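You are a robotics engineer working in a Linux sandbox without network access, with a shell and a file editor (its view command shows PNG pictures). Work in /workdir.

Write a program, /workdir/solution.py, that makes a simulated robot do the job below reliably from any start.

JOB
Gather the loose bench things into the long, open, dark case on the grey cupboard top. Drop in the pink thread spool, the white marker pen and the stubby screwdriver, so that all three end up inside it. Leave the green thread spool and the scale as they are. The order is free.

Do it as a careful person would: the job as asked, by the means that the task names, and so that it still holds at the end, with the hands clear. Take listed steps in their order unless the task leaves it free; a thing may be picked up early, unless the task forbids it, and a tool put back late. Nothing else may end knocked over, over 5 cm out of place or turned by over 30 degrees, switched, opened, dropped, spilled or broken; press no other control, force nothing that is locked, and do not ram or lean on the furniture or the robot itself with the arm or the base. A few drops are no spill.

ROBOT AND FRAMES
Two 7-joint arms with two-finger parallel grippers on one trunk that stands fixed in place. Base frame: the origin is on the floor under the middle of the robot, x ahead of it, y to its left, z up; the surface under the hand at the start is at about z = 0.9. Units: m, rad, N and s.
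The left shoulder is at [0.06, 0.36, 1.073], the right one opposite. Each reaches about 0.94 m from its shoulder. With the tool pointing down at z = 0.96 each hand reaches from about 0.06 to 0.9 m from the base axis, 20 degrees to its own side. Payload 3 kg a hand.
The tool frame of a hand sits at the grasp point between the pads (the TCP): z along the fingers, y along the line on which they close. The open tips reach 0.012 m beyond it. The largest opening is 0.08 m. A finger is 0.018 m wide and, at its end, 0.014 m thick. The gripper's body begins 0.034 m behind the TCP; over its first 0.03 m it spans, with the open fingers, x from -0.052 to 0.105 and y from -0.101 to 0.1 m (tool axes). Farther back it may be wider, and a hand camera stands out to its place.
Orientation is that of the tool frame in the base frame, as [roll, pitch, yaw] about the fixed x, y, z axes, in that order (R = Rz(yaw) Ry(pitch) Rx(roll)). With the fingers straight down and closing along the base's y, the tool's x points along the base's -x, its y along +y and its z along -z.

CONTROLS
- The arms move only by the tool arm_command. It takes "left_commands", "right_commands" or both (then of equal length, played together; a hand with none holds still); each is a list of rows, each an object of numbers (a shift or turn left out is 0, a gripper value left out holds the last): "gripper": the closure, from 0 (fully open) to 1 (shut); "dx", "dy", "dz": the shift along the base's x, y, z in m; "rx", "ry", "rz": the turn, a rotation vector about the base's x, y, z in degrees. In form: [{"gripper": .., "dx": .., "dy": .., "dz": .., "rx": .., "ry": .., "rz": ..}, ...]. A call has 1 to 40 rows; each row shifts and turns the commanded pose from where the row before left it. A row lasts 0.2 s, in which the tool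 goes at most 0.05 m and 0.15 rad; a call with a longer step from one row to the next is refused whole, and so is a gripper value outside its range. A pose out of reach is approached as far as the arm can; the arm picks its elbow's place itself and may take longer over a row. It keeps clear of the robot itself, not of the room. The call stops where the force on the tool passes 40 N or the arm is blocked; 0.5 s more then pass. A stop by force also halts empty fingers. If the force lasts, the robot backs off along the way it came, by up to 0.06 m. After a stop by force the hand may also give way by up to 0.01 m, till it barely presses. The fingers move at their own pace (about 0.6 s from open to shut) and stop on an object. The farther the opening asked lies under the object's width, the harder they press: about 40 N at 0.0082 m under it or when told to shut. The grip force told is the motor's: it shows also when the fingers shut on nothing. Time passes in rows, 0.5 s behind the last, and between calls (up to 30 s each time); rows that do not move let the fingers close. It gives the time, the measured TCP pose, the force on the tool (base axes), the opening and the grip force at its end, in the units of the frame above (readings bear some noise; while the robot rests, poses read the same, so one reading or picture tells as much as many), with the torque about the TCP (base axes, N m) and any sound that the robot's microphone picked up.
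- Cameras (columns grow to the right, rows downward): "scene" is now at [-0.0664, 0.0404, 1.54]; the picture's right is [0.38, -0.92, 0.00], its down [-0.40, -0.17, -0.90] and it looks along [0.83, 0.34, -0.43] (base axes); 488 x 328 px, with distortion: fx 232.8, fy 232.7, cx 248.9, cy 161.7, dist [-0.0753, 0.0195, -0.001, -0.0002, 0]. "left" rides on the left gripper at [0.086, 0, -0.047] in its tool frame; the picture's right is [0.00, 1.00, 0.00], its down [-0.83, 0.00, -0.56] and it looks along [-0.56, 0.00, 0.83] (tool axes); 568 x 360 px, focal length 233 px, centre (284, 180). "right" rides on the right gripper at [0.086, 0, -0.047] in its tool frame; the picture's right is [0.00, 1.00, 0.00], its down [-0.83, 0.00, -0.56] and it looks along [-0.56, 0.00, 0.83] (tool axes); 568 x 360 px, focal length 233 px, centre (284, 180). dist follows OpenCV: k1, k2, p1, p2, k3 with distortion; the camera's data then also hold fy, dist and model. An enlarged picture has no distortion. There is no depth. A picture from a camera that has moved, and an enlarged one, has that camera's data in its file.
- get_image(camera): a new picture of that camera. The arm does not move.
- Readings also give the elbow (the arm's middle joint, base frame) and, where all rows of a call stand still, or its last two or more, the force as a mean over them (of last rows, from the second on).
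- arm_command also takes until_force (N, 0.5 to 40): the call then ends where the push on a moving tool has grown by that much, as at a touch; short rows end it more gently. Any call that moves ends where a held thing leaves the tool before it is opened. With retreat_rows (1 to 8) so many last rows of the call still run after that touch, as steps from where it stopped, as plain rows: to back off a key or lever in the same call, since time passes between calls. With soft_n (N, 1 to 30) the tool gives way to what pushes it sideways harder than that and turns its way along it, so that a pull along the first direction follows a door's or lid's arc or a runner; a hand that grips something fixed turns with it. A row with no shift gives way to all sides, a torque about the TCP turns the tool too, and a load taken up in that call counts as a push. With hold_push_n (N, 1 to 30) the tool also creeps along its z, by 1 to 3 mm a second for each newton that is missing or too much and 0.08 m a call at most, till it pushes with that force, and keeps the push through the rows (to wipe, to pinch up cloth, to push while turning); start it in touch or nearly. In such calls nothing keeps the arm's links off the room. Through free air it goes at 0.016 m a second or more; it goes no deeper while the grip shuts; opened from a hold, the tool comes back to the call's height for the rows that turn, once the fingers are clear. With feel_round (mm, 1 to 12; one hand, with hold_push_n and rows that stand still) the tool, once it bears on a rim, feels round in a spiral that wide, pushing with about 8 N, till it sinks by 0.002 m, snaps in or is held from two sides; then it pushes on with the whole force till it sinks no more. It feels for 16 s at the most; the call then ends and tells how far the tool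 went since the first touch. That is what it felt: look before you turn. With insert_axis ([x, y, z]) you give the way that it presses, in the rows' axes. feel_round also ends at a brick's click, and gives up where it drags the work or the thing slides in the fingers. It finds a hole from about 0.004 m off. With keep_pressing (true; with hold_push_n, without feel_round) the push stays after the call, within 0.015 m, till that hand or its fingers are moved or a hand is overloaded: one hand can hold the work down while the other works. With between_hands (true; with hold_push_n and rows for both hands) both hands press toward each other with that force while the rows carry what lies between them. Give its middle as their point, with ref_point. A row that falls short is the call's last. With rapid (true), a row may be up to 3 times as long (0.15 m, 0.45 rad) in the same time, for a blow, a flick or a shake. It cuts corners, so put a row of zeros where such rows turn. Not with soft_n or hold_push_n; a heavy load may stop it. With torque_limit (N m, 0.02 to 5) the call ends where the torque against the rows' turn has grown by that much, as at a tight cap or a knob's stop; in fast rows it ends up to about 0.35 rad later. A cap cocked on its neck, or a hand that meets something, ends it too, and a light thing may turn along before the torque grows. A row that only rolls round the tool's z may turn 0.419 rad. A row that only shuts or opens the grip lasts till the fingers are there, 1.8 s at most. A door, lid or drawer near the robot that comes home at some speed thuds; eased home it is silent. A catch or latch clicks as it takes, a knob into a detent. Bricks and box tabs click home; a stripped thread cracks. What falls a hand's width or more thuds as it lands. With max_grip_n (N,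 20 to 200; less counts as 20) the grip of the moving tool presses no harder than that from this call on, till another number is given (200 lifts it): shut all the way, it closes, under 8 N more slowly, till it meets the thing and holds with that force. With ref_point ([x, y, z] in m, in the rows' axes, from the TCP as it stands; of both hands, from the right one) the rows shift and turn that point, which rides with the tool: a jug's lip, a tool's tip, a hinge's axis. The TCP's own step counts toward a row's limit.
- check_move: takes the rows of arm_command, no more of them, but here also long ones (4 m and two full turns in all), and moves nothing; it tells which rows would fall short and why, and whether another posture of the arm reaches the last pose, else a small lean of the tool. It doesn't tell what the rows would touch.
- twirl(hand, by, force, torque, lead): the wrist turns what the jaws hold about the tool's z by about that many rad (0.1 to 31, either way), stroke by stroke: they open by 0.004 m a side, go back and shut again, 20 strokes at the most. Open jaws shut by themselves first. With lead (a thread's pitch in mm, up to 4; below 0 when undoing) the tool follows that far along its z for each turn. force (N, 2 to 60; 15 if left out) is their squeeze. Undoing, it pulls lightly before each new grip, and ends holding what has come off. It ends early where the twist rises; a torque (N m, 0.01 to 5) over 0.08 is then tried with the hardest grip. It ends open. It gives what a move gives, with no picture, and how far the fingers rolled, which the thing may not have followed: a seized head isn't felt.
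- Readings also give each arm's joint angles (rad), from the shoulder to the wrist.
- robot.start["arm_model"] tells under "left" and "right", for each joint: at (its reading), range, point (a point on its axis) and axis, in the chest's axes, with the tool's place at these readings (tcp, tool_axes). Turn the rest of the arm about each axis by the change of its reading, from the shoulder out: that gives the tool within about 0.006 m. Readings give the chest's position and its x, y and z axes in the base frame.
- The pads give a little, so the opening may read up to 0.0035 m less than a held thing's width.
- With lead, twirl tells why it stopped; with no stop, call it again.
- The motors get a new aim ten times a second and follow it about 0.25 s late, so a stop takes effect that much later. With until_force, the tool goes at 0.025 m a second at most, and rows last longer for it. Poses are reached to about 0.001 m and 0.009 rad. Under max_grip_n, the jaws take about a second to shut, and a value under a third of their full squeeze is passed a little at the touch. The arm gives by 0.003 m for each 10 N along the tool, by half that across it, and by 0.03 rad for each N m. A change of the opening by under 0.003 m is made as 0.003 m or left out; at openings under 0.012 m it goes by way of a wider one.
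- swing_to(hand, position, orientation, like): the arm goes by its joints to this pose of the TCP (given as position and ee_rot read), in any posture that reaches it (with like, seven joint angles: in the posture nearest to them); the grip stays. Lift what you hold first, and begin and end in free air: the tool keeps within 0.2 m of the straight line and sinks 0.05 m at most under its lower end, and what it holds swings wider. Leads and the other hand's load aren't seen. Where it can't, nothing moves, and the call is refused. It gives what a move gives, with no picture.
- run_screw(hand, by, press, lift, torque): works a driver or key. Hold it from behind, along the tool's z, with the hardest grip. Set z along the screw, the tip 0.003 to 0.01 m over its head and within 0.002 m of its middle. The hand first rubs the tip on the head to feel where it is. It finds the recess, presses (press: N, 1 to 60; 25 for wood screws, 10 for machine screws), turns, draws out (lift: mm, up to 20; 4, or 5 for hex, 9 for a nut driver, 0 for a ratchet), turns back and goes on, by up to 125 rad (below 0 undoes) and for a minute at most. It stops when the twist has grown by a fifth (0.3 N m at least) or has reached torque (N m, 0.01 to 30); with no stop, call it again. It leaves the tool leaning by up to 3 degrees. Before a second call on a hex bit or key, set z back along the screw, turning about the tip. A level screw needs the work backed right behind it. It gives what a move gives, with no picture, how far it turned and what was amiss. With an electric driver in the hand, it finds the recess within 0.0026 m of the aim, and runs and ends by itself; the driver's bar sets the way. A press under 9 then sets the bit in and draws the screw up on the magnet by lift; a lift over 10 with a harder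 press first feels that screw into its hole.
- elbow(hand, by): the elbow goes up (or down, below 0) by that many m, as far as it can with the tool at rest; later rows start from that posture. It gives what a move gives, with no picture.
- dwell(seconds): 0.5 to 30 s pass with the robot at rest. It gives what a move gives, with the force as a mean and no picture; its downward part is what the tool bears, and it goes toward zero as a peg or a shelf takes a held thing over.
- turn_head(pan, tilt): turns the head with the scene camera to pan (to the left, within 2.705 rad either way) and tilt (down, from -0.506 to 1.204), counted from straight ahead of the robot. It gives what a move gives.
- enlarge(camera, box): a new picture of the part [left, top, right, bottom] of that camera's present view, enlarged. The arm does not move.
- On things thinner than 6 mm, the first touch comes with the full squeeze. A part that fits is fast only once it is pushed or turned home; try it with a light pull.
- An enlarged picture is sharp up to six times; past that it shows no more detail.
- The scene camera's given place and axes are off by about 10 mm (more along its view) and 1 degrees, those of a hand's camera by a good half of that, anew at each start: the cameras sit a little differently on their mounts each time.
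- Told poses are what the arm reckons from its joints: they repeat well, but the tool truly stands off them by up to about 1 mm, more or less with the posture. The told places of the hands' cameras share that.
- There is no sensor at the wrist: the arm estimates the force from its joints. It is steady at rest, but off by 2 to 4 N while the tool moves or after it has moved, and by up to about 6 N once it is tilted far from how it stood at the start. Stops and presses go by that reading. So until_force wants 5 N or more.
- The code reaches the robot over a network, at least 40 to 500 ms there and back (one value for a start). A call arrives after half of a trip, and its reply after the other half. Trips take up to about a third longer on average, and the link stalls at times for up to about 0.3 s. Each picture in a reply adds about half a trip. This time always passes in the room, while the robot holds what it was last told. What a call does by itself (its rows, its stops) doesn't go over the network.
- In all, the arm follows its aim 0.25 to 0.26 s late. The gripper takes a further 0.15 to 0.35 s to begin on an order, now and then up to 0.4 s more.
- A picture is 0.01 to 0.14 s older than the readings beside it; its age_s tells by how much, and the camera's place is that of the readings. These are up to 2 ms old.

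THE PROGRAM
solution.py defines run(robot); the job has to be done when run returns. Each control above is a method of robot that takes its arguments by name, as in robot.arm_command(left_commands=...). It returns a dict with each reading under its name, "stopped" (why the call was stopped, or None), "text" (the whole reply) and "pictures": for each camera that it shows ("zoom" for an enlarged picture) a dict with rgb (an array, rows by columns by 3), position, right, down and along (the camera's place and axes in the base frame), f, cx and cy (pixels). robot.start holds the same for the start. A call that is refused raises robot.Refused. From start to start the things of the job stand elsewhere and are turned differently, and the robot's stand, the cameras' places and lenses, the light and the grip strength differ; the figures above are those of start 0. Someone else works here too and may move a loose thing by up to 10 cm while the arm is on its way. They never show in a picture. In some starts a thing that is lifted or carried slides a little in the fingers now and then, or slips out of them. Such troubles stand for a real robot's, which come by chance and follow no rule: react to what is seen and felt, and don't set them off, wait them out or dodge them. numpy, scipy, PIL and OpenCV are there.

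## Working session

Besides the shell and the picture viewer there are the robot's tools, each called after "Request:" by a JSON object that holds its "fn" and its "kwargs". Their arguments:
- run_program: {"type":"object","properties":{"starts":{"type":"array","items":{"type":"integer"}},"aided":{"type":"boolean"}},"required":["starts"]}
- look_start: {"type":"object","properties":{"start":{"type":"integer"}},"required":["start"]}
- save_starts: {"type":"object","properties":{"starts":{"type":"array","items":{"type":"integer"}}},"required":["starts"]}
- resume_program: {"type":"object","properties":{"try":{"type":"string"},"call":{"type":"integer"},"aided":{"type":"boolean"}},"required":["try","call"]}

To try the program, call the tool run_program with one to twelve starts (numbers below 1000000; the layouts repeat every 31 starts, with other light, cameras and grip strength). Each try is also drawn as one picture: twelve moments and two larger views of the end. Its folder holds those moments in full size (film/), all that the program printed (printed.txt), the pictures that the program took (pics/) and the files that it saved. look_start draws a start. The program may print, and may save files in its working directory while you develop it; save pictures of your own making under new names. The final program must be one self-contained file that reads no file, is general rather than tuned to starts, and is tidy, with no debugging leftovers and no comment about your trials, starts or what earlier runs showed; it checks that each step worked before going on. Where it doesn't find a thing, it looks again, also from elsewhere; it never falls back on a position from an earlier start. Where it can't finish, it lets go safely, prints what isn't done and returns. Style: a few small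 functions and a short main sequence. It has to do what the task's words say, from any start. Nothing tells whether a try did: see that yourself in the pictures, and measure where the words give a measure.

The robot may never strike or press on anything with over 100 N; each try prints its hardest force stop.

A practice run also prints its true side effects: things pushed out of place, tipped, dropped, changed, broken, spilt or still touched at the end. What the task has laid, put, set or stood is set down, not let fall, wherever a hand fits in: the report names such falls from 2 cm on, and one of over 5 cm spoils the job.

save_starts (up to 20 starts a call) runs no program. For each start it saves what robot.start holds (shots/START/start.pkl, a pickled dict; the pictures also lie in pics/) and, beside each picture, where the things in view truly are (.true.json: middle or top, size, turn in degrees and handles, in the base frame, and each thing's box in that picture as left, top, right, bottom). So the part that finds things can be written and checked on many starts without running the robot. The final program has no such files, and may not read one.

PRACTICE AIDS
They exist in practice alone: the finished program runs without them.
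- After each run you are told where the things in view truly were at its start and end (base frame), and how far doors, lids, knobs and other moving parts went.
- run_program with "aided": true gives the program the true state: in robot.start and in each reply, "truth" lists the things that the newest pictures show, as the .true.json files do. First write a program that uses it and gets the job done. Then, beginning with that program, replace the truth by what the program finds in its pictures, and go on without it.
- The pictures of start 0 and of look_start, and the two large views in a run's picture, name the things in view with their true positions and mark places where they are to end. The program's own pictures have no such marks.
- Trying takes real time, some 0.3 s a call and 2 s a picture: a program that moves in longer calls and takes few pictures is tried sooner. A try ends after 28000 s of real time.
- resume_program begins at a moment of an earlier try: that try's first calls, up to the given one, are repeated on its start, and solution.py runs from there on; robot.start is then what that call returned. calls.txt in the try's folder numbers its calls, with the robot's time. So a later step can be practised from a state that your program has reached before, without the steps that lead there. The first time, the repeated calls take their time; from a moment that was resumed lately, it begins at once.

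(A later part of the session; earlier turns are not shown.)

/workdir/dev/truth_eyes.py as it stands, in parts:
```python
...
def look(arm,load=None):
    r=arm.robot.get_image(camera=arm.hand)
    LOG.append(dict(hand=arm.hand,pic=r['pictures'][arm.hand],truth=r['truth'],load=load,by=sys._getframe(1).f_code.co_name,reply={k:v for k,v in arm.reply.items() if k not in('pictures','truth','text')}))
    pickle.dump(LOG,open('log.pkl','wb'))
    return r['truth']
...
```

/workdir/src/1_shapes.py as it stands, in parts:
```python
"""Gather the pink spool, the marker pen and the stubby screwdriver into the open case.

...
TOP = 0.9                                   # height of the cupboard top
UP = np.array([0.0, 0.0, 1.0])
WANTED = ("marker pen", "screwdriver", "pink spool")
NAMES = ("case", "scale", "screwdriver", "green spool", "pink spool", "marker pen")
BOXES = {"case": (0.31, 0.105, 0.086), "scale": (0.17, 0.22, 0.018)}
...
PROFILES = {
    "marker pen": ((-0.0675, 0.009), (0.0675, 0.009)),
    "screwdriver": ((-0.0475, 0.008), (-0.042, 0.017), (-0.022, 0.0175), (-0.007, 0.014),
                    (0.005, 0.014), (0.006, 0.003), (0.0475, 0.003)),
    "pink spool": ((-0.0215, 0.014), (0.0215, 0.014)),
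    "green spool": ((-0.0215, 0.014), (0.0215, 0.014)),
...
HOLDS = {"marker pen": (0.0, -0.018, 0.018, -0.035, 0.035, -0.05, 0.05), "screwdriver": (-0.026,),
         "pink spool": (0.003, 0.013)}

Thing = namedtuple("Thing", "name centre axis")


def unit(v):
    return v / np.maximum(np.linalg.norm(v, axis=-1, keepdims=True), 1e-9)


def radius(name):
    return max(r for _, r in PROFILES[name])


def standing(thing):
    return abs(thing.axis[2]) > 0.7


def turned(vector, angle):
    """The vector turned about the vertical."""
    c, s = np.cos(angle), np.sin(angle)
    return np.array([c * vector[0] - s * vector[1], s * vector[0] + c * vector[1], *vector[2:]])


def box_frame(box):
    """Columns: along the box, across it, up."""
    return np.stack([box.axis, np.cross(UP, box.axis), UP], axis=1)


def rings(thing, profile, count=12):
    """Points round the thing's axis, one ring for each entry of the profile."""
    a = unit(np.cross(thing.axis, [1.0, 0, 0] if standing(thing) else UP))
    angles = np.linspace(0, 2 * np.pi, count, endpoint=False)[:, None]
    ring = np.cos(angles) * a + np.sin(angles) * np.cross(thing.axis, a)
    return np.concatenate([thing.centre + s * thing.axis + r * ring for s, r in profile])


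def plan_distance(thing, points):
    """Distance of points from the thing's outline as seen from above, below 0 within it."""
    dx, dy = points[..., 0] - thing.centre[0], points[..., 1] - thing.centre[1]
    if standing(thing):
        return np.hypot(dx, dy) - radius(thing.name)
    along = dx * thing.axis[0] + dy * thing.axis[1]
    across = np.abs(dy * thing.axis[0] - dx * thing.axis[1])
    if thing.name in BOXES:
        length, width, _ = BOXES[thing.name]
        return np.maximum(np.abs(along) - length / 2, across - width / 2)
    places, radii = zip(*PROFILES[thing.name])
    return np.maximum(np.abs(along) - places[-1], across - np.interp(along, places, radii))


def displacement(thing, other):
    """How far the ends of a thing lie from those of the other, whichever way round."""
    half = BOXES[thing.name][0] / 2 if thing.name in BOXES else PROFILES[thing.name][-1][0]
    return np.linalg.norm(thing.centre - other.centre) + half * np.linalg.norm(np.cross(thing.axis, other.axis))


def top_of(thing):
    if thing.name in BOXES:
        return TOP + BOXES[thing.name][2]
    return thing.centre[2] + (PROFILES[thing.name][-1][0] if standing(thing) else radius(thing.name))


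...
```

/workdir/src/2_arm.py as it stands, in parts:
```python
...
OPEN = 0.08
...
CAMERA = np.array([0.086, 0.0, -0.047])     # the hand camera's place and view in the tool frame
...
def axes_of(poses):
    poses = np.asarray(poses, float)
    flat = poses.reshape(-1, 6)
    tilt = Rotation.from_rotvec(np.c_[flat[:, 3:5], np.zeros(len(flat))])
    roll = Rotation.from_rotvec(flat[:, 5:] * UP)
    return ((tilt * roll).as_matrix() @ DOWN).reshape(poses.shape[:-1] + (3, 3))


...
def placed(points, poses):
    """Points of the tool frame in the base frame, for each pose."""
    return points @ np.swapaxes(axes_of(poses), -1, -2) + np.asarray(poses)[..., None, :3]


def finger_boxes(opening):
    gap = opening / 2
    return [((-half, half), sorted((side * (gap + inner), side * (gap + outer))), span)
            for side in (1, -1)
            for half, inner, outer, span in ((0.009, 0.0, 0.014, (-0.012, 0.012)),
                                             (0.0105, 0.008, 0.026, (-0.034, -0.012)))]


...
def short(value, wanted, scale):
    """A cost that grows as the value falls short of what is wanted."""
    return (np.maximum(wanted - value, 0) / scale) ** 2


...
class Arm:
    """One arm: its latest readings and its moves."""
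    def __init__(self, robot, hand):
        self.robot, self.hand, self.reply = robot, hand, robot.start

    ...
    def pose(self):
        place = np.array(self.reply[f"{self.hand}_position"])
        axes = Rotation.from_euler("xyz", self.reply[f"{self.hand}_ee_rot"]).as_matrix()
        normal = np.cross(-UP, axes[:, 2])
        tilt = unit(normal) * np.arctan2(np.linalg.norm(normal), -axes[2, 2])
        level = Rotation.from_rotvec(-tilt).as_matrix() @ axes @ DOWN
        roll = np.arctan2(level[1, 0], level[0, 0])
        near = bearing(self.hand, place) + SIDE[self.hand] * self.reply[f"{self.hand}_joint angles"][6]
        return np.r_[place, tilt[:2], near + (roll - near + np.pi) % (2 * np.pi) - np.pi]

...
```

```bash
cd /workdir; cat > src/3_eyes.py <<'E'
# ---------------------------------------------------------------- seeing

# A picture is laid out flat on the top, cell by cell.  Each of its inks tells for every cell
# whether it has that colour (1), has not (-1) or is hidden (0).
View = namedtuple("View", "eye colours inks")
CELL = 0.002
CORNER = np.array([0.40, -0.62])
GROUND = np.stack(np.meshgrid(CORNER[0] + CELL * np.arange(400), CORNER[1] + CELL * np.arange(540), [TOP], indexing="ij"), -1)[:, :, 0]
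PAD_MIDDLE, PAD_SPAN = np.array([-0.001, 0.0, 0.0037]), 0.092     # of the open fingers' dark pads
LOOKS = {"screwdriver": (("odd", ((0.006, 0.003), (0.0475, 0.003))), ("dark", PROFILES["screwdriver"][:5])),
         "marker pen": (("white", PROFILES["marker pen"]),),
         "pink spool": (("pink", ((-0.0165, 0.0127), (0.0165, 0.0127))), ("white", ((0.0175, 0.014), (0.0215, 0.014)))),
         "green spool": (("green", ((-0.0165, 0.0127), (0.0165, 0.0127))), ("wood", ((0.0175, 0.014), (0.0215, 0.014))))}


def camera_axes(picture):
    return np.stack([picture["right"], picture["down"], picture["along"]], axis=1)


def pad_centre(rgb, left):
    """The middle of the dark pad in the lower part of the picture that starts at this column."""
    window = cv2.GaussianBlur(rgb[230:, left:left + 160].astype("f4"), (0, 0), 0.8)
    light = window.mean(2)
    tint = window / np.median(rgb[270:350, 230:338], axis=(0, 1))
    level, _ = cv2.threshold(np.minimum(light, np.median(light)).astype("u1"), 0, 255, cv2.THRESH_OTSU)
    dark = (light < level) & (np.abs(tint[..., 2] - tint[..., 0]) < 0.45 * tint.mean(2) + 0.03)
    _, _, stats, centres = cv2.connectedComponentsWithStats(cv2.morphologyEx(dark.astype("u1"), cv2.MORPH_OPEN, np.ones((7, 7))))
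    sized = np.nonzero((stats[:, 4] > 1500) & (stats[:, 4] < 4000))[0]
    return centres[sized[0]] + (left + 0.5, 230.5) if len(sized) == 1 else np.full(2, np.nan)


def true_mount(picture, pose):
    """The camera's place and axes in the tool frame, from where it sees the open fingers; None if unclear."""
    rays = np.array([(pad_centre(picture["rgb"], left) - (picture["cx"], picture["cy"])) / picture["f"] for left in (70, 338)])
    span = rays[1] - rays[0]
    if not np.isfinite(span).all():
        return None
    axes = axes_of(pose).T @ camera_axes(picture) @ Rotation.from_rotvec(-np.arctan2(span[1], span[0]) * UP).as_matrix()
    place = PAD_MIDDLE - axes @ np.r_[rays.mean(0), 1] * PAD_SPAN / np.linalg.norm(span)
    return (place, axes) if np.linalg.norm(place - CAMERA) < 0.025 else None


def paint(canvas, points, value):
    """Fill the hull of the points, given as column and row."""
    hull = cv2.convexHull(np.round(np.clip(points, -2e4, 2e4) * 16).astype("i4"))
    cv2.fillConvexPoly(canvas, hull, value, shift=4)


def flatten(picture, eye, axes, screens):
    """The picture's colours on the top's cells, and which cells it shows past the screens."""
    def pixels(points):
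        local = (points - eye) @ axes
        return (picture["f"] * local[..., :2] / np.maximum(local[..., 2:], 0.004) + (picture["cx"] - 0.5, picture["cy"] - 0.5))

    clear = np.ones(picture["rgb"].shape[:2], "u1")
    for points in screens:
        paint(clear, pixels(points), 0)
    grid = pixels(GROUND).astype("f4")
    seen = cv2.remap(cv2.erode(clear, np.ones((19, 19))), grid, None, cv2.INTER_NEAREST) > 0
    seen &= (GROUND - eye) @ axes[:, 2] > 0.01
    seen &= np.linalg.norm(GROUND - eye, axis=2) < 5 * (eye[2] - TOP)
    smooth = cv2.GaussianBlur(picture["rgb"].astype("f4"), (0, 0), 0.6)
    return cv2.remap(smooth, grid, None, cv2.INTER_LINEAR, borderMode=cv2.BORDER_REPLICATE), seen


def inks_of(colours, seen):
    """What each cell looks like, judged against the grey of the top."""
    core = seen & (np.abs(GROUND[..., 0] - 0.78) < 0.28) & (np.abs(GROUND[..., 1] + 0.08) < 0.36)
    sample = colours[core if core.any() else ~core]
    grey = np.median(sample[sample.mean(1) >= 0.55 * np.percentile(sample.mean(1), 85)], axis=0)
    colours = colours / np.maximum(grey, 1)
    light = colours.mean(2)
    around = cv2.medianBlur(np.clip(80 * np.where(light > 0.55, light, 1), 0, 255).astype("u1"), 35) / 80
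    red, green, blue = np.moveaxis(colours / (light[..., None] + 0.1), 2, 0)
    inks = {"dark": (0.47 - light / np.clip(around, 0.8, 1.2)) / 0.12,
            "white": np.minimum((light / around - 1.1) / 0.08, (0.25 - np.abs(red - green)) / 0.05),
            "odd": (np.abs(light / around - 0.95) - 0.2) / 0.1,
            "pink": np.minimum(red - green - 0.2, blue - green + 0.06) / 0.1,
            "green": (green - np.maximum(red, blue) - 0.15) / 0.1,
            "wood": (red - blue - 0.3) / 0.1}
    return colours, {name: (np.clip(ink, -1, 1) * seen).astype("f4") for name, ink in inks.items()}


def view_of(picture, pose, width, mount, load):
    axes = axes_of(pose)
    eye, facing = (pose[:3] + axes @ mount[0], axes @ mount[1]) if mount else (np.array(picture["position"]), camera_axes(picture))
    screens = [np.array(list(product(*box))) for box in finger_boxes(width)] + ([] if load is None else [load])
    return View(eye, *inks_of(*flatten(picture, eye, facing, [placed(points, pose) for points in screens])))


def look(arm, load=None):
    """A view from the hand's camera, without the fingers and what they hold."""
    picture = arm.robot.get_image(camera=arm.hand)["pictures"][arm.hand]
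    if not arm.mount and arm.pose[2] > 1.3 and arm.width > OPEN - 0.002:
        arm.mount = true_mount(picture, arm.pose)
    return view_of(picture, arm.pose, arm.width, arm.mount, load)


def shadow(view, points):
    """The cells (column, row) in front of which the view shows these points."""
    stretch = (view.eye[2] - TOP) / np.maximum(view.eye[2] - points[..., 2:], 0.004)
    return ((view.eye[:2] + (points[..., :2] - view.eye[:2]) * stretch - CORNER) / CELL)[..., ::-1]


def corners(box, low=-0.5):
    return box.centre + (np.array(list(product((-0.5, 0.5), (-0.5, 0.5), (low, 0.5)))) * BOXES[box.name]) @ box_frame(box).T


def parts(view, thing):
    """The thing's convex parts, each as ink and points; the later ones hide the earlier."""
    if thing.name in BOXES:
        return [("dark", corners(thing))]
    if "spool" in thing.name and (view.eye - thing.centre) @ thing.axis < 0:
        thing = thing._replace(axis=-thing.axis)
    return [(ink, rings(thing, profile)) for ink, profile in LOOKS[thing.name]]


def tally(view, thing, with_border=False):
    """The ink within the thing's outline, how much of it is in sight, and its area; the same for its border."""
    outlines = [(ink, shadow(view, points)) for ink, points in parts(view, thing)]
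    every = np.vstack([points for _, points in outlines])
    size = GROUND.shape[1::-1]
    low, high = np.clip(every.min(0) - 8, 0, np.subtract(size, 1)).astype(int), np.clip(every.max(0) + 9, 1, size).astype(int)
    canvas = np.zeros((high - low)[::-1], "u1")
    for label, (_, points) in enumerate(outlines, 1):
        paint(canvas, points - low, label)
    inks = [view.inks[ink][low[1]:high[1], low[0]:high[0]] for ink, _ in outlines]
    found = [np.concatenate([ink[canvas == label] for label, ink in enumerate(inks, 1)])]
    if with_border:
        border = (cv2.dilate(canvas, np.ones((15, 15))) > 0) & (cv2.dilate(canvas, np.ones((7, 7))) == 0)
        found.append(inks[-1 if thing.name == "screwdriver" else 0][border])
    return np.array([(ink.sum(), np.abs(ink).sum(), ink.size) for ink in found])


def likeness(views, thing):
    """Near 1 where the thing's outline is full of its colours and the border is not; and the share in sight."""
    tallies = np.array([tally(view, thing, True) for view in views])
    (ink, sighted, _), (spill, rim, _) = tallies.sum(0)
    return ink / (sighted + 5) - (1 + spill / (rim + 5)) / 2, (tallies[:, 0, 1] / (tallies[:, 0, 2] + 1)).max()


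def moved(thing, dx, dy, turn):
    return Thing(thing.name, thing.centre + (dx, dy, 0), turned(thing.axis, turn))


def fit(views, thing, stiffness=0.0):
    """The pose nearby in which the thing's outline holds the most of its colours."""
    half = half_length(thing.name)

    def misfit(move):
        return stiffness * move @ move - sum(tally(view, moved(thing, *move[:2], move[2] / half))[0, 0] for view in views)

    step = 0.004 + 0.15 * half
    move = minimize(misfit, np.zeros(3), method="Nelder-Mead", options={
        "initial_simplex": np.vstack([np.zeros(3), step * np.eye(3)]), "xatol": 3e-4, "fatol": np.inf}).x
    return moved(thing, *move[:2], move[2] / half)


def postures(name, place):
    """The ways in which a thing may rest at this place."""
    count = 24 if name == "screwdriver" else 12
    axes = [turned([1.0, 0, 0], np.pi * turn / 12) for turn in range(count)]
    if name in BOXES:
        return [[Thing(name, np.r_[place, TOP + BOXES[name][2] / 2], axis) for axis in axes]]
    middle = np.r_[place, TOP + radius(name)]
    if name == "screwdriver":
        return [[Thing(name, middle - HOLDS[name][0] * axis, axis) for axis in (unit(axis - dip * UP) for axis in axes)] for dip in (0, 0.24)]
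    lying = [[Thing(name, middle, axis) for axis in axes]]
    return lying + [[Thing(name, np.r_[place, TOP + half_length(name)], UP)]] if "spool" in name else lying


def hints(views, name, area):
    """The places within the area where the views together show the most of the thing's main colour."""
    height, width = (BOXES[name][2] / 2, 0.1) if name in BOXES else (radius(name), 2 * radius(name))
    ink = "dark" if name in BOXES or name == "screwdriver" else LOOKS[name][0][0]
    total = sum(cv2.remap(view.inks[ink], shadow(view, GROUND + height * UP).astype("f4"), None, cv2.INTER_LINEAR) for view in views)
    total = cv2.GaussianBlur(np.maximum(total, 0), (0, 0), 0.4 * width / CELL) * area
    places = []
    while len(places) < 5 and total.max() > 0.1:
        places.append(GROUND[np.unravel_index(total.argmax(), total.shape)][:2])
        total[np.linalg.norm(GROUND[..., :2] - places[-1], axis=2) < half_length(name) + 0.02] = 0
    return places


def search(views, name, area):
    """The best match for the thing within the area, or None."""
    matches = []
    for place in hints(views, name, area):
        for things in postures(name, place):
            thing = fit(views, max(things, key=lambda thing: sum(tally(view, thing)[0, 0] for view in views)))
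            score, share = likeness(views, thing)
            matches.append((score - short(share, 0.6, 0.5), thing))
    score, thing = max(matches, key=lambda match: match[0], default=(0, None))
    search.last=(score,thing,sorted([round(float(m[0]),2) for m in matches],reverse=True)) #DEV
    return thing if score > 0.3 else None


def without(view, thing):
    """The view with what the thing covers marked as hidden; small light things still show before the case's foot."""
    inks = {}
    for name, ink in view.inks.items():
        cover = np.zeros(ink.shape, "u1")
        for _, points in [(0, corners(thing, 0))] if thing.name == "case" and name != "dark" else parts(view, thing):
            paint(cover, shadow(view, points), 1)
        inks[name] = ink * (cv2.dilate(cover, np.ones((5, 5))) == 0)
    return view._replace(inks=inks)


def find_things(views):
    """The things that the views show on the top, outside the case."""
    scene = {}
    area = (np.abs(GROUND[..., 0] - 0.8) < 0.33) & (np.abs(GROUND[..., 1] + 0.07) < 0.48)
    for name in NAMES:
        thing = search(views, name, area)
        find_things.info[name]=search.last #DEV
        if thing:
            scene[name] = thing
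            views = [without(view, thing) for view in views]
            area = area & (plan_distance(thing, GROUND) > 0)
    return scene
find_things.info={} #DEV


E
python3 - <<'E'
p='src/1_shapes.py'; s=open(p).read()
s=s.replace('''def standing(thing):''','''def half_length(name):
    return BOXES[name][0] / 2 if name in BOXES else PROFILES[name][-1][0]


def standing(thing):''')
s=s.replace('''    half = BOXES[thing.name][0] / 2 if thing.name in BOXES else PROFILES[thing.name][-1][0]
    return np.linalg.norm(thing.centre - other.centre) + half * np.linalg.norm(np.cross(thing.axis, other.axis))''','''    return np.linalg.norm(thing.centre - other.centre) + half_length(thing.name) * np.linalg.norm(np.cross(thing.axis, other.axis))''')
s=s.replace("(PROFILES[thing.name][-1][0] if standing(thing) else radius(thing.name))","(half_length(thing.name) if standing(thing) else radius(thing.name))")
a=s.index('def rings'); b=s.index('def plan_distance')
s=s[:a]+'''def rings(thing, profile):
    """Points round the thing's axis, one ring for each entry of the profile."""
    x, y, z = thing.axis
    across = unit(np.array([0, z, -y] if standing(thing) else [y, -x, 0]))
    ring = CIRCLE @ [across, (y * across[2] - z * across[1], z * across[0] - x * across[2], x * across[1] - y * across[0])]
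    return np.concatenate([thing.centre + s * thing.axis + r * ring for s, r in profile])


'''+s[b:]
s=s.replace('''
Thing = namedtuple''','''CIRCLE = np.array([(np.cos(a), np.sin(a)) for a in np.radians(np.arange(0, 360, 30))])

Thing = namedtuple''')
s=s.replace("return np.stack([box.axis, np.cross(UP, box.axis), UP], axis=1)","return np.array([box.axis, turned(box.axis, np.pi / 2), UP]).T")
open(p,'w').write(s)
p='src/2_arm.py'; s=open(p).read()
s=s.replace("self.robot, self.hand, self.reply = robot, hand, robot.start","self.robot, self.hand, self.reply, self.mount = robot, hand, robot.start, None")
open(p,'w').write(s)
E
cat > dev/vis.py <<'E'
import sys,time,glob,os; os.environ['OMP_NUM_THREADS']='1'; os.environ['OPENBLAS_NUM_THREADS']='1'; sys.path.insert(0,'/workdir/dev')
from common import *
cv2.setNumThreads(1)
for f in ['1_shapes.py','2_arm.py','3_eyes.py','4_plan.py']: exec(compile(open('/workdir/src/'+f).read(),'/workdir/src/'+f,'exec'))
np.set_printoptions(precision=1,suppress=True,linewidth=200)
TN={'black case of eyelet boxes':'case','kitchen scale':'scale','marker pen':'marker pen','stubby screwdriver':'screwdriver','thread spool':'pink spool'}
class R: pass
def arm_of(l):
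    r=R(); r.start=l['reply']; return Arm(r,l['hand'])
def truths(ls):
    S={}
    for t in sum([l['truth'] for l in ls],[]):
        if t['name'] not in TN: continue
        n=TN[t['name']]; a=np.radians(t['yaw'])
        if n=='pink spool' and t['yaw']==0 and t['centre'][0]>0.8 and t['tilt']<1: n='green spool'
        S[n]=Thing(n,np.array(t['centre']),UP if 'spool' in n and t['tilt']<45 else np.array([np.cos(a),np.sin(a),0]))
    return S
def load(d):
    L=pickle.load(open(d+'/log.pkl','rb'))
    M={l['hand']:true_mount(l['pic'],arm_of(l).pose) for l in L[:2]}
    return L,M
def view(l,M):
    a=arm_of(l); return view_of(l['pic'],a.pose,a.width,M[l['hand']],l['load'])
def err(t,u):
    a=np.degrees(np.arctan2(t.axis[1],t.axis[0])-np.arctan2(u.axis[1],u.axis[0])); m=360 if t.name=='screwdriver' else 180
    return np.r_[(t.centre-u.centre)*1000,0 if 'spool' in t.name else (a+m/2)%m-m/2]
def show(v,things=(),inks=('white','dark','pink')):
    a=np.clip(v.colours[...,::-1]*130,0,255).astype('u1')*(np.abs(v.inks['wood'])>0)[...,None].astype('u1'); a=np.ascontiguousarray(a)
    b=np.stack([(v.inks[k]+1)*127 for k in inks],-1).astype('u1')
    for t in things:
        for _,p in parts(v,t):
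            h=cv2.convexHull(np.round(np.clip(shadow(v,p),-2e4,2e4)*16).astype('i4')); cv2.polylines(a,[h],True,(0,255,255),1,shift=4)
    return np.hstack([a[::-1,::-1],b[::-1,::-1]])
RUNS=sorted(glob.glob('/workdir/runs/00[7-9]*')+glob.glob('/workdir/runs/0[1-9]*'))
RUNS=[r for r in RUNS if os.path.exists(r+'/log.pkl')]
E
cat > dev/t_survey.py <<'E'
from vis import *
V=[]
for d in RUNS[int(sys.argv[1])::2]:
    L,M=load(d); t0=time.time(); vs=[view(l,M) for l in L[:2]]; S=find_things(vs); T=truths(L[:2])
    print(d[-11:],'%.1fs'%(time.time()-t0),[None if m is None else (m[0]-CAMERA)*1000 for m in M.values()])
    for n in NAMES:
        e=err(S[n],T[n]) if n in S and n in T else None
        if e is None or np.abs(e[:3]).max()>8 or abs(e[3])>8 or find_things.info[n][0]<0.55: print('   ',n,e if n in S else 'MISSING',find_things.info[n][2])
    V.append(np.hstack([show(v,S.values()) for v in vs]))
cv2.imwrite(f'/workdir/dev/s{sys.argv[1]}.png',np.vstack(V[:4]))
E
cd dev; (python3 t_survey.py 0 > /tmp/p1.txt 2>&1 & python3 t_survey.py 1 > /tmp/p2.txt 2>&1; wait); cat /tmp/p1.txt /tmp/p2.txt
```

```text
007_start17 1.9s [array([-0.2,  5.3,  4.9]), array([10.2, -0.2, -6.3])]
    scale None [0.72, 0.72, 0.72, 0.72, 0.35]
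    screwdriver [  80.6 -474.4    1.5 -167.3] [0.47, 0.46, 0.36, 0.35, 0.32, 0.3, 0.22, 0.13, -0.28, -0.32]
    green spool MISSING [0.27, -0.12]
    marker pen MISSING [0.2, -0.04, -0.39, -0.39, -1.87]
/007_start4 1.6s [array([2.6, 5.3, 1.3]), array([-1.5, 10. , -3.6])]
    scale None [0.67, 0.67, 0.67, 0.67, 0.34]
    screwdriver [-133.7 -541.     1.5   50.8] [0.75, 0.73, 0.23, 0.17, 0.16, 0.14, -0.73, -0.77]
    green spool MISSING [0.25, -0.14]
    pink spool [-12.3  -5.1   0.5   0. ] [0.32, 0.15]
    marker pen [-2.2 -3.5  0.  -2.5] [0.31, -0.0, -0.36, -0.58, -1.94]
008_start31 1.7s [array([-3.2, -2.4, -4.5]), array([  3.5,   1.8, -18.2])]
    scale None [0.73, 0.73, 0.73, 0.73, 0.35]
    screwdriver [ 388.  -568.8   -4.6  -87. ] [0.87, 0.84, 0.28, 0.24, 0.21, 0.2, 0.17, 0.11]
    green spool MISSING [0.19, -0.13]
    pink spool MISSING [-0.13, -0.2]
    marker pen MISSING [0.19, -0.01, -0.29, -0.94, -1.48]
008_start33 1.5s [array([-5.6, -1.9,  2.9]), array([-0.6,  1.2, -5.6])]
    scale None [0.74, 0.73, 0.73, 0.73, 0.42]
    screwdriver [  62.  -799.8   -4.6 -158.8] [0.5, 0.48, 0.33, 0.05]
    green spool None [0.37, -0.21]
    pink spool [ 2.2 -2.6  0.5  0. ] [0.54, -0.16]
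    marker pen [ 7.7 -2.   0.   0.4] [0.33, 0.32, -0.19, -0.19, -0.33]
008_start36 1.7s [array([ 6.3, -3.1,  3.8]), array([ 3.3, -3.9,  2.3])]
    case [ 3.5  8.4  0.  -1.3] [0.89, 0.89, 0.89, -0.25, -1.92]
    scale None [0.68, 0.68, 0.68, 0.67, 0.39]
    screwdriver [  38.4 -814.1   -4.6  166.8] [0.56, 0.55, 0.51, 0.38, 0.37, 0.31, 0.31, 0.28, 0.27, 0.21]
    green spool MISSING [0.26, -0.33]
008_start39 1.4s [array([-2.4, -0.9,  3.2]), array([-3.7, -2.1,  9.6])]
    scale None [0.75, 0.75, 0.75, 0.75, 0.57]
    screwdriver [-266.6  121.     1.5  -44.4] [0.61, 0.6, 0.55, 0.32, 0.3, 0.28, 0.24, 0.22, 0.16, 0.14]
    green spool None [0.44, -0.22]
008_start41 1.6s [array([0.8, 6.7, 7.6]), array([-8.2,  3.2,  0.4])]
    scale None [0.7, 0.7, 0.7, 0.7, 0.34]
    screwdriver [-3.   3.2 -4.6 -6.2] [0.5, 0.42, 0.41, 0.26, 0.25, 0.24, -0.1, -0.18]
    green spool None [0.31, -0.21]
    marker pen MISSING [0.2, -0.02, -0.32, -0.42, -0.56]
008_start43 1.8s [array([ 1.7, -2.9,  0. ]), array([-4.1, -5.5, -1.6])]
    scale None [0.6, 0.6, 0.6, 0.59, 0.37]
    screwdriver [ -31.3 -851.7    1.5  -78.1] [0.53, 0.49, 0.44, 0.42, 0.41, 0.31, 0.27, 0.26, 0.24, 0.19]
    green spool MISSING [0.04, -0.45]
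    pink spool [-3.2  4.7  0.5  0. ] [0.5, -0.27]
    marker pen [-4.7  2.4  0.   0.7] [0.39, 0.39, 0.14, -0.28, -0.54]
007_start27 1.9s [array([ 8.5,  9.1, -4.8]), array([ 4.4,  0.6, -1.2])]
    scale None [0.72, 0.71, 0.71, 0.71, 0.4]
    screwdriver [  48.1 -575.7    1.5    1.4] [0.63, 0.61, 0.61, 0.47, 0.37, 0.35, 0.31, 0.22, -0.15, -0.16]
    green spool None [0.43, 0.36]
    pink spool [ 3.3 -4.7  0.5  0. ] [0.54, -0.24]
/007_start7 1.6s [array([-7.2, -3.1,  9.7]), array([ 0.3, -1.2,  0.5])]
    scale None [0.73, 0.73, 0.73, 0.73, 0.43]
    screwdriver MISSING [0.27, 0.23, 0.21, 0.2, 0.18, -0.0]
    green spool MISSING [0.06, -0.57]
008_start32 1.7s [array([ 8.2, -0.6, -4.2]), None]
    scale None [0.75, 0.75, 0.75, 0.75, 0.42]
    screwdriver [ 302.3 -703.6   -4.6 -145.9] [0.47, 0.39, 0.34, 0.27, 0.24, 0.24, -0.33, -0.49, -0.67, -0.68]
    green spool MISSING [-0.01, -0.18]
    pink spool MISSING [0.22, -0.08]
    marker pen [ 115.7 -908.8    0.   -80.3] [0.56, -0.31, -0.77, -0.87, -1.94]
008_start34 1.7s [array([-0.7,  1.9,  3. ]), array([4.7, 6.4, 1. ])]
    scale None [0.73, 0.73, 0.73, 0.73, 0.39]
    screwdriver [ 580.7 -827.6    1.5 -173.6] [0.66, 0.65, 0.64, 0.56, 0.39, 0.33, 0.31, 0.3, 0.05, -0.18]
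    green spool None [0.57, -0.07]
    marker pen MISSING [0.27, 0.27, -0.36, -1.94, -1.94]
008_start37 1.7s [array([-0.1,  0.4,  3. ]), array([-5.8,  5.2, -1.2])]
    scale None [0.67, 0.67, 0.67, 0.66, 0.35]
    screwdriver [ 475.9 -857.8   -4.6   91.8] [0.75, 0.68, 0.67, 0.66, 0.45, 0.27, 0.25, 0.25, 0.23, 0.15]
    green spool MISSING [0.13, -0.17]
    pink spool [-4.1 -1.9  0.5  0. ] [0.39, -0.32]
    marker pen [-6.8 -4.8  0.  -0.8] [0.36, 0.35, -0.33, -0.72, -1.72]
008_start40 1.5s [array([-0.9,  3.8,  6.5]), array([-3.3,  0.6,  4.4])]
    scale None [0.71, 0.71, 0.7, 0.7, 0.35]
    screwdriver [ 541.4 -787.2    1.5  -99.1] [0.52, 0.51, 0.47, 0.41, 0.35, 0.32, 0.29, 0.07]
    green spool None [0.35, 0.11]
    marker pen MISSING [0.24, -0.07, -0.07, -0.52, -0.53]
008_start42 1.6s [array([3. , 4.3, 1.5]), array([ 7.3, -5.8, -6.5])]
    scale None [0.69, 0.69, 0.68, 0.68, 0.37]
    screwdriver [ -17.7 -557.8    1.5 -173.8] [0.7, 0.65, 0.62, 0.54, 0.24, 0.2, 0.06, 0.0, -0.29, -0.58]
    green spool MISSING [0.17, -0.33]
008_start44 1.7s [array([ 1.6, -1.8,  2.4]), array([-5.5,  5.4, -0.6])]
    case [14.6  1.2  0.   0.5] [0.9, 0.9, 0.9, -0.24, -1.94]
    scale None [0.73, 0.73, 0.73, 0.73, 0.37]
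    screwdriver [ -26.7 -755.5   -4.6   41.5] [0.53, 0.49, 0.46, 0.43, 0.41, 0.34, 0.33, 0.19, 0.17, 0.15]
    green spool MISSING [0.12, -0.32]
    pink spool [ 6.1 -3.8  0.5  0. ] [0.46, -0.14]
    marker pen MISSING [0.08, 0.07, -0.81, -1.48, -1.94]
```

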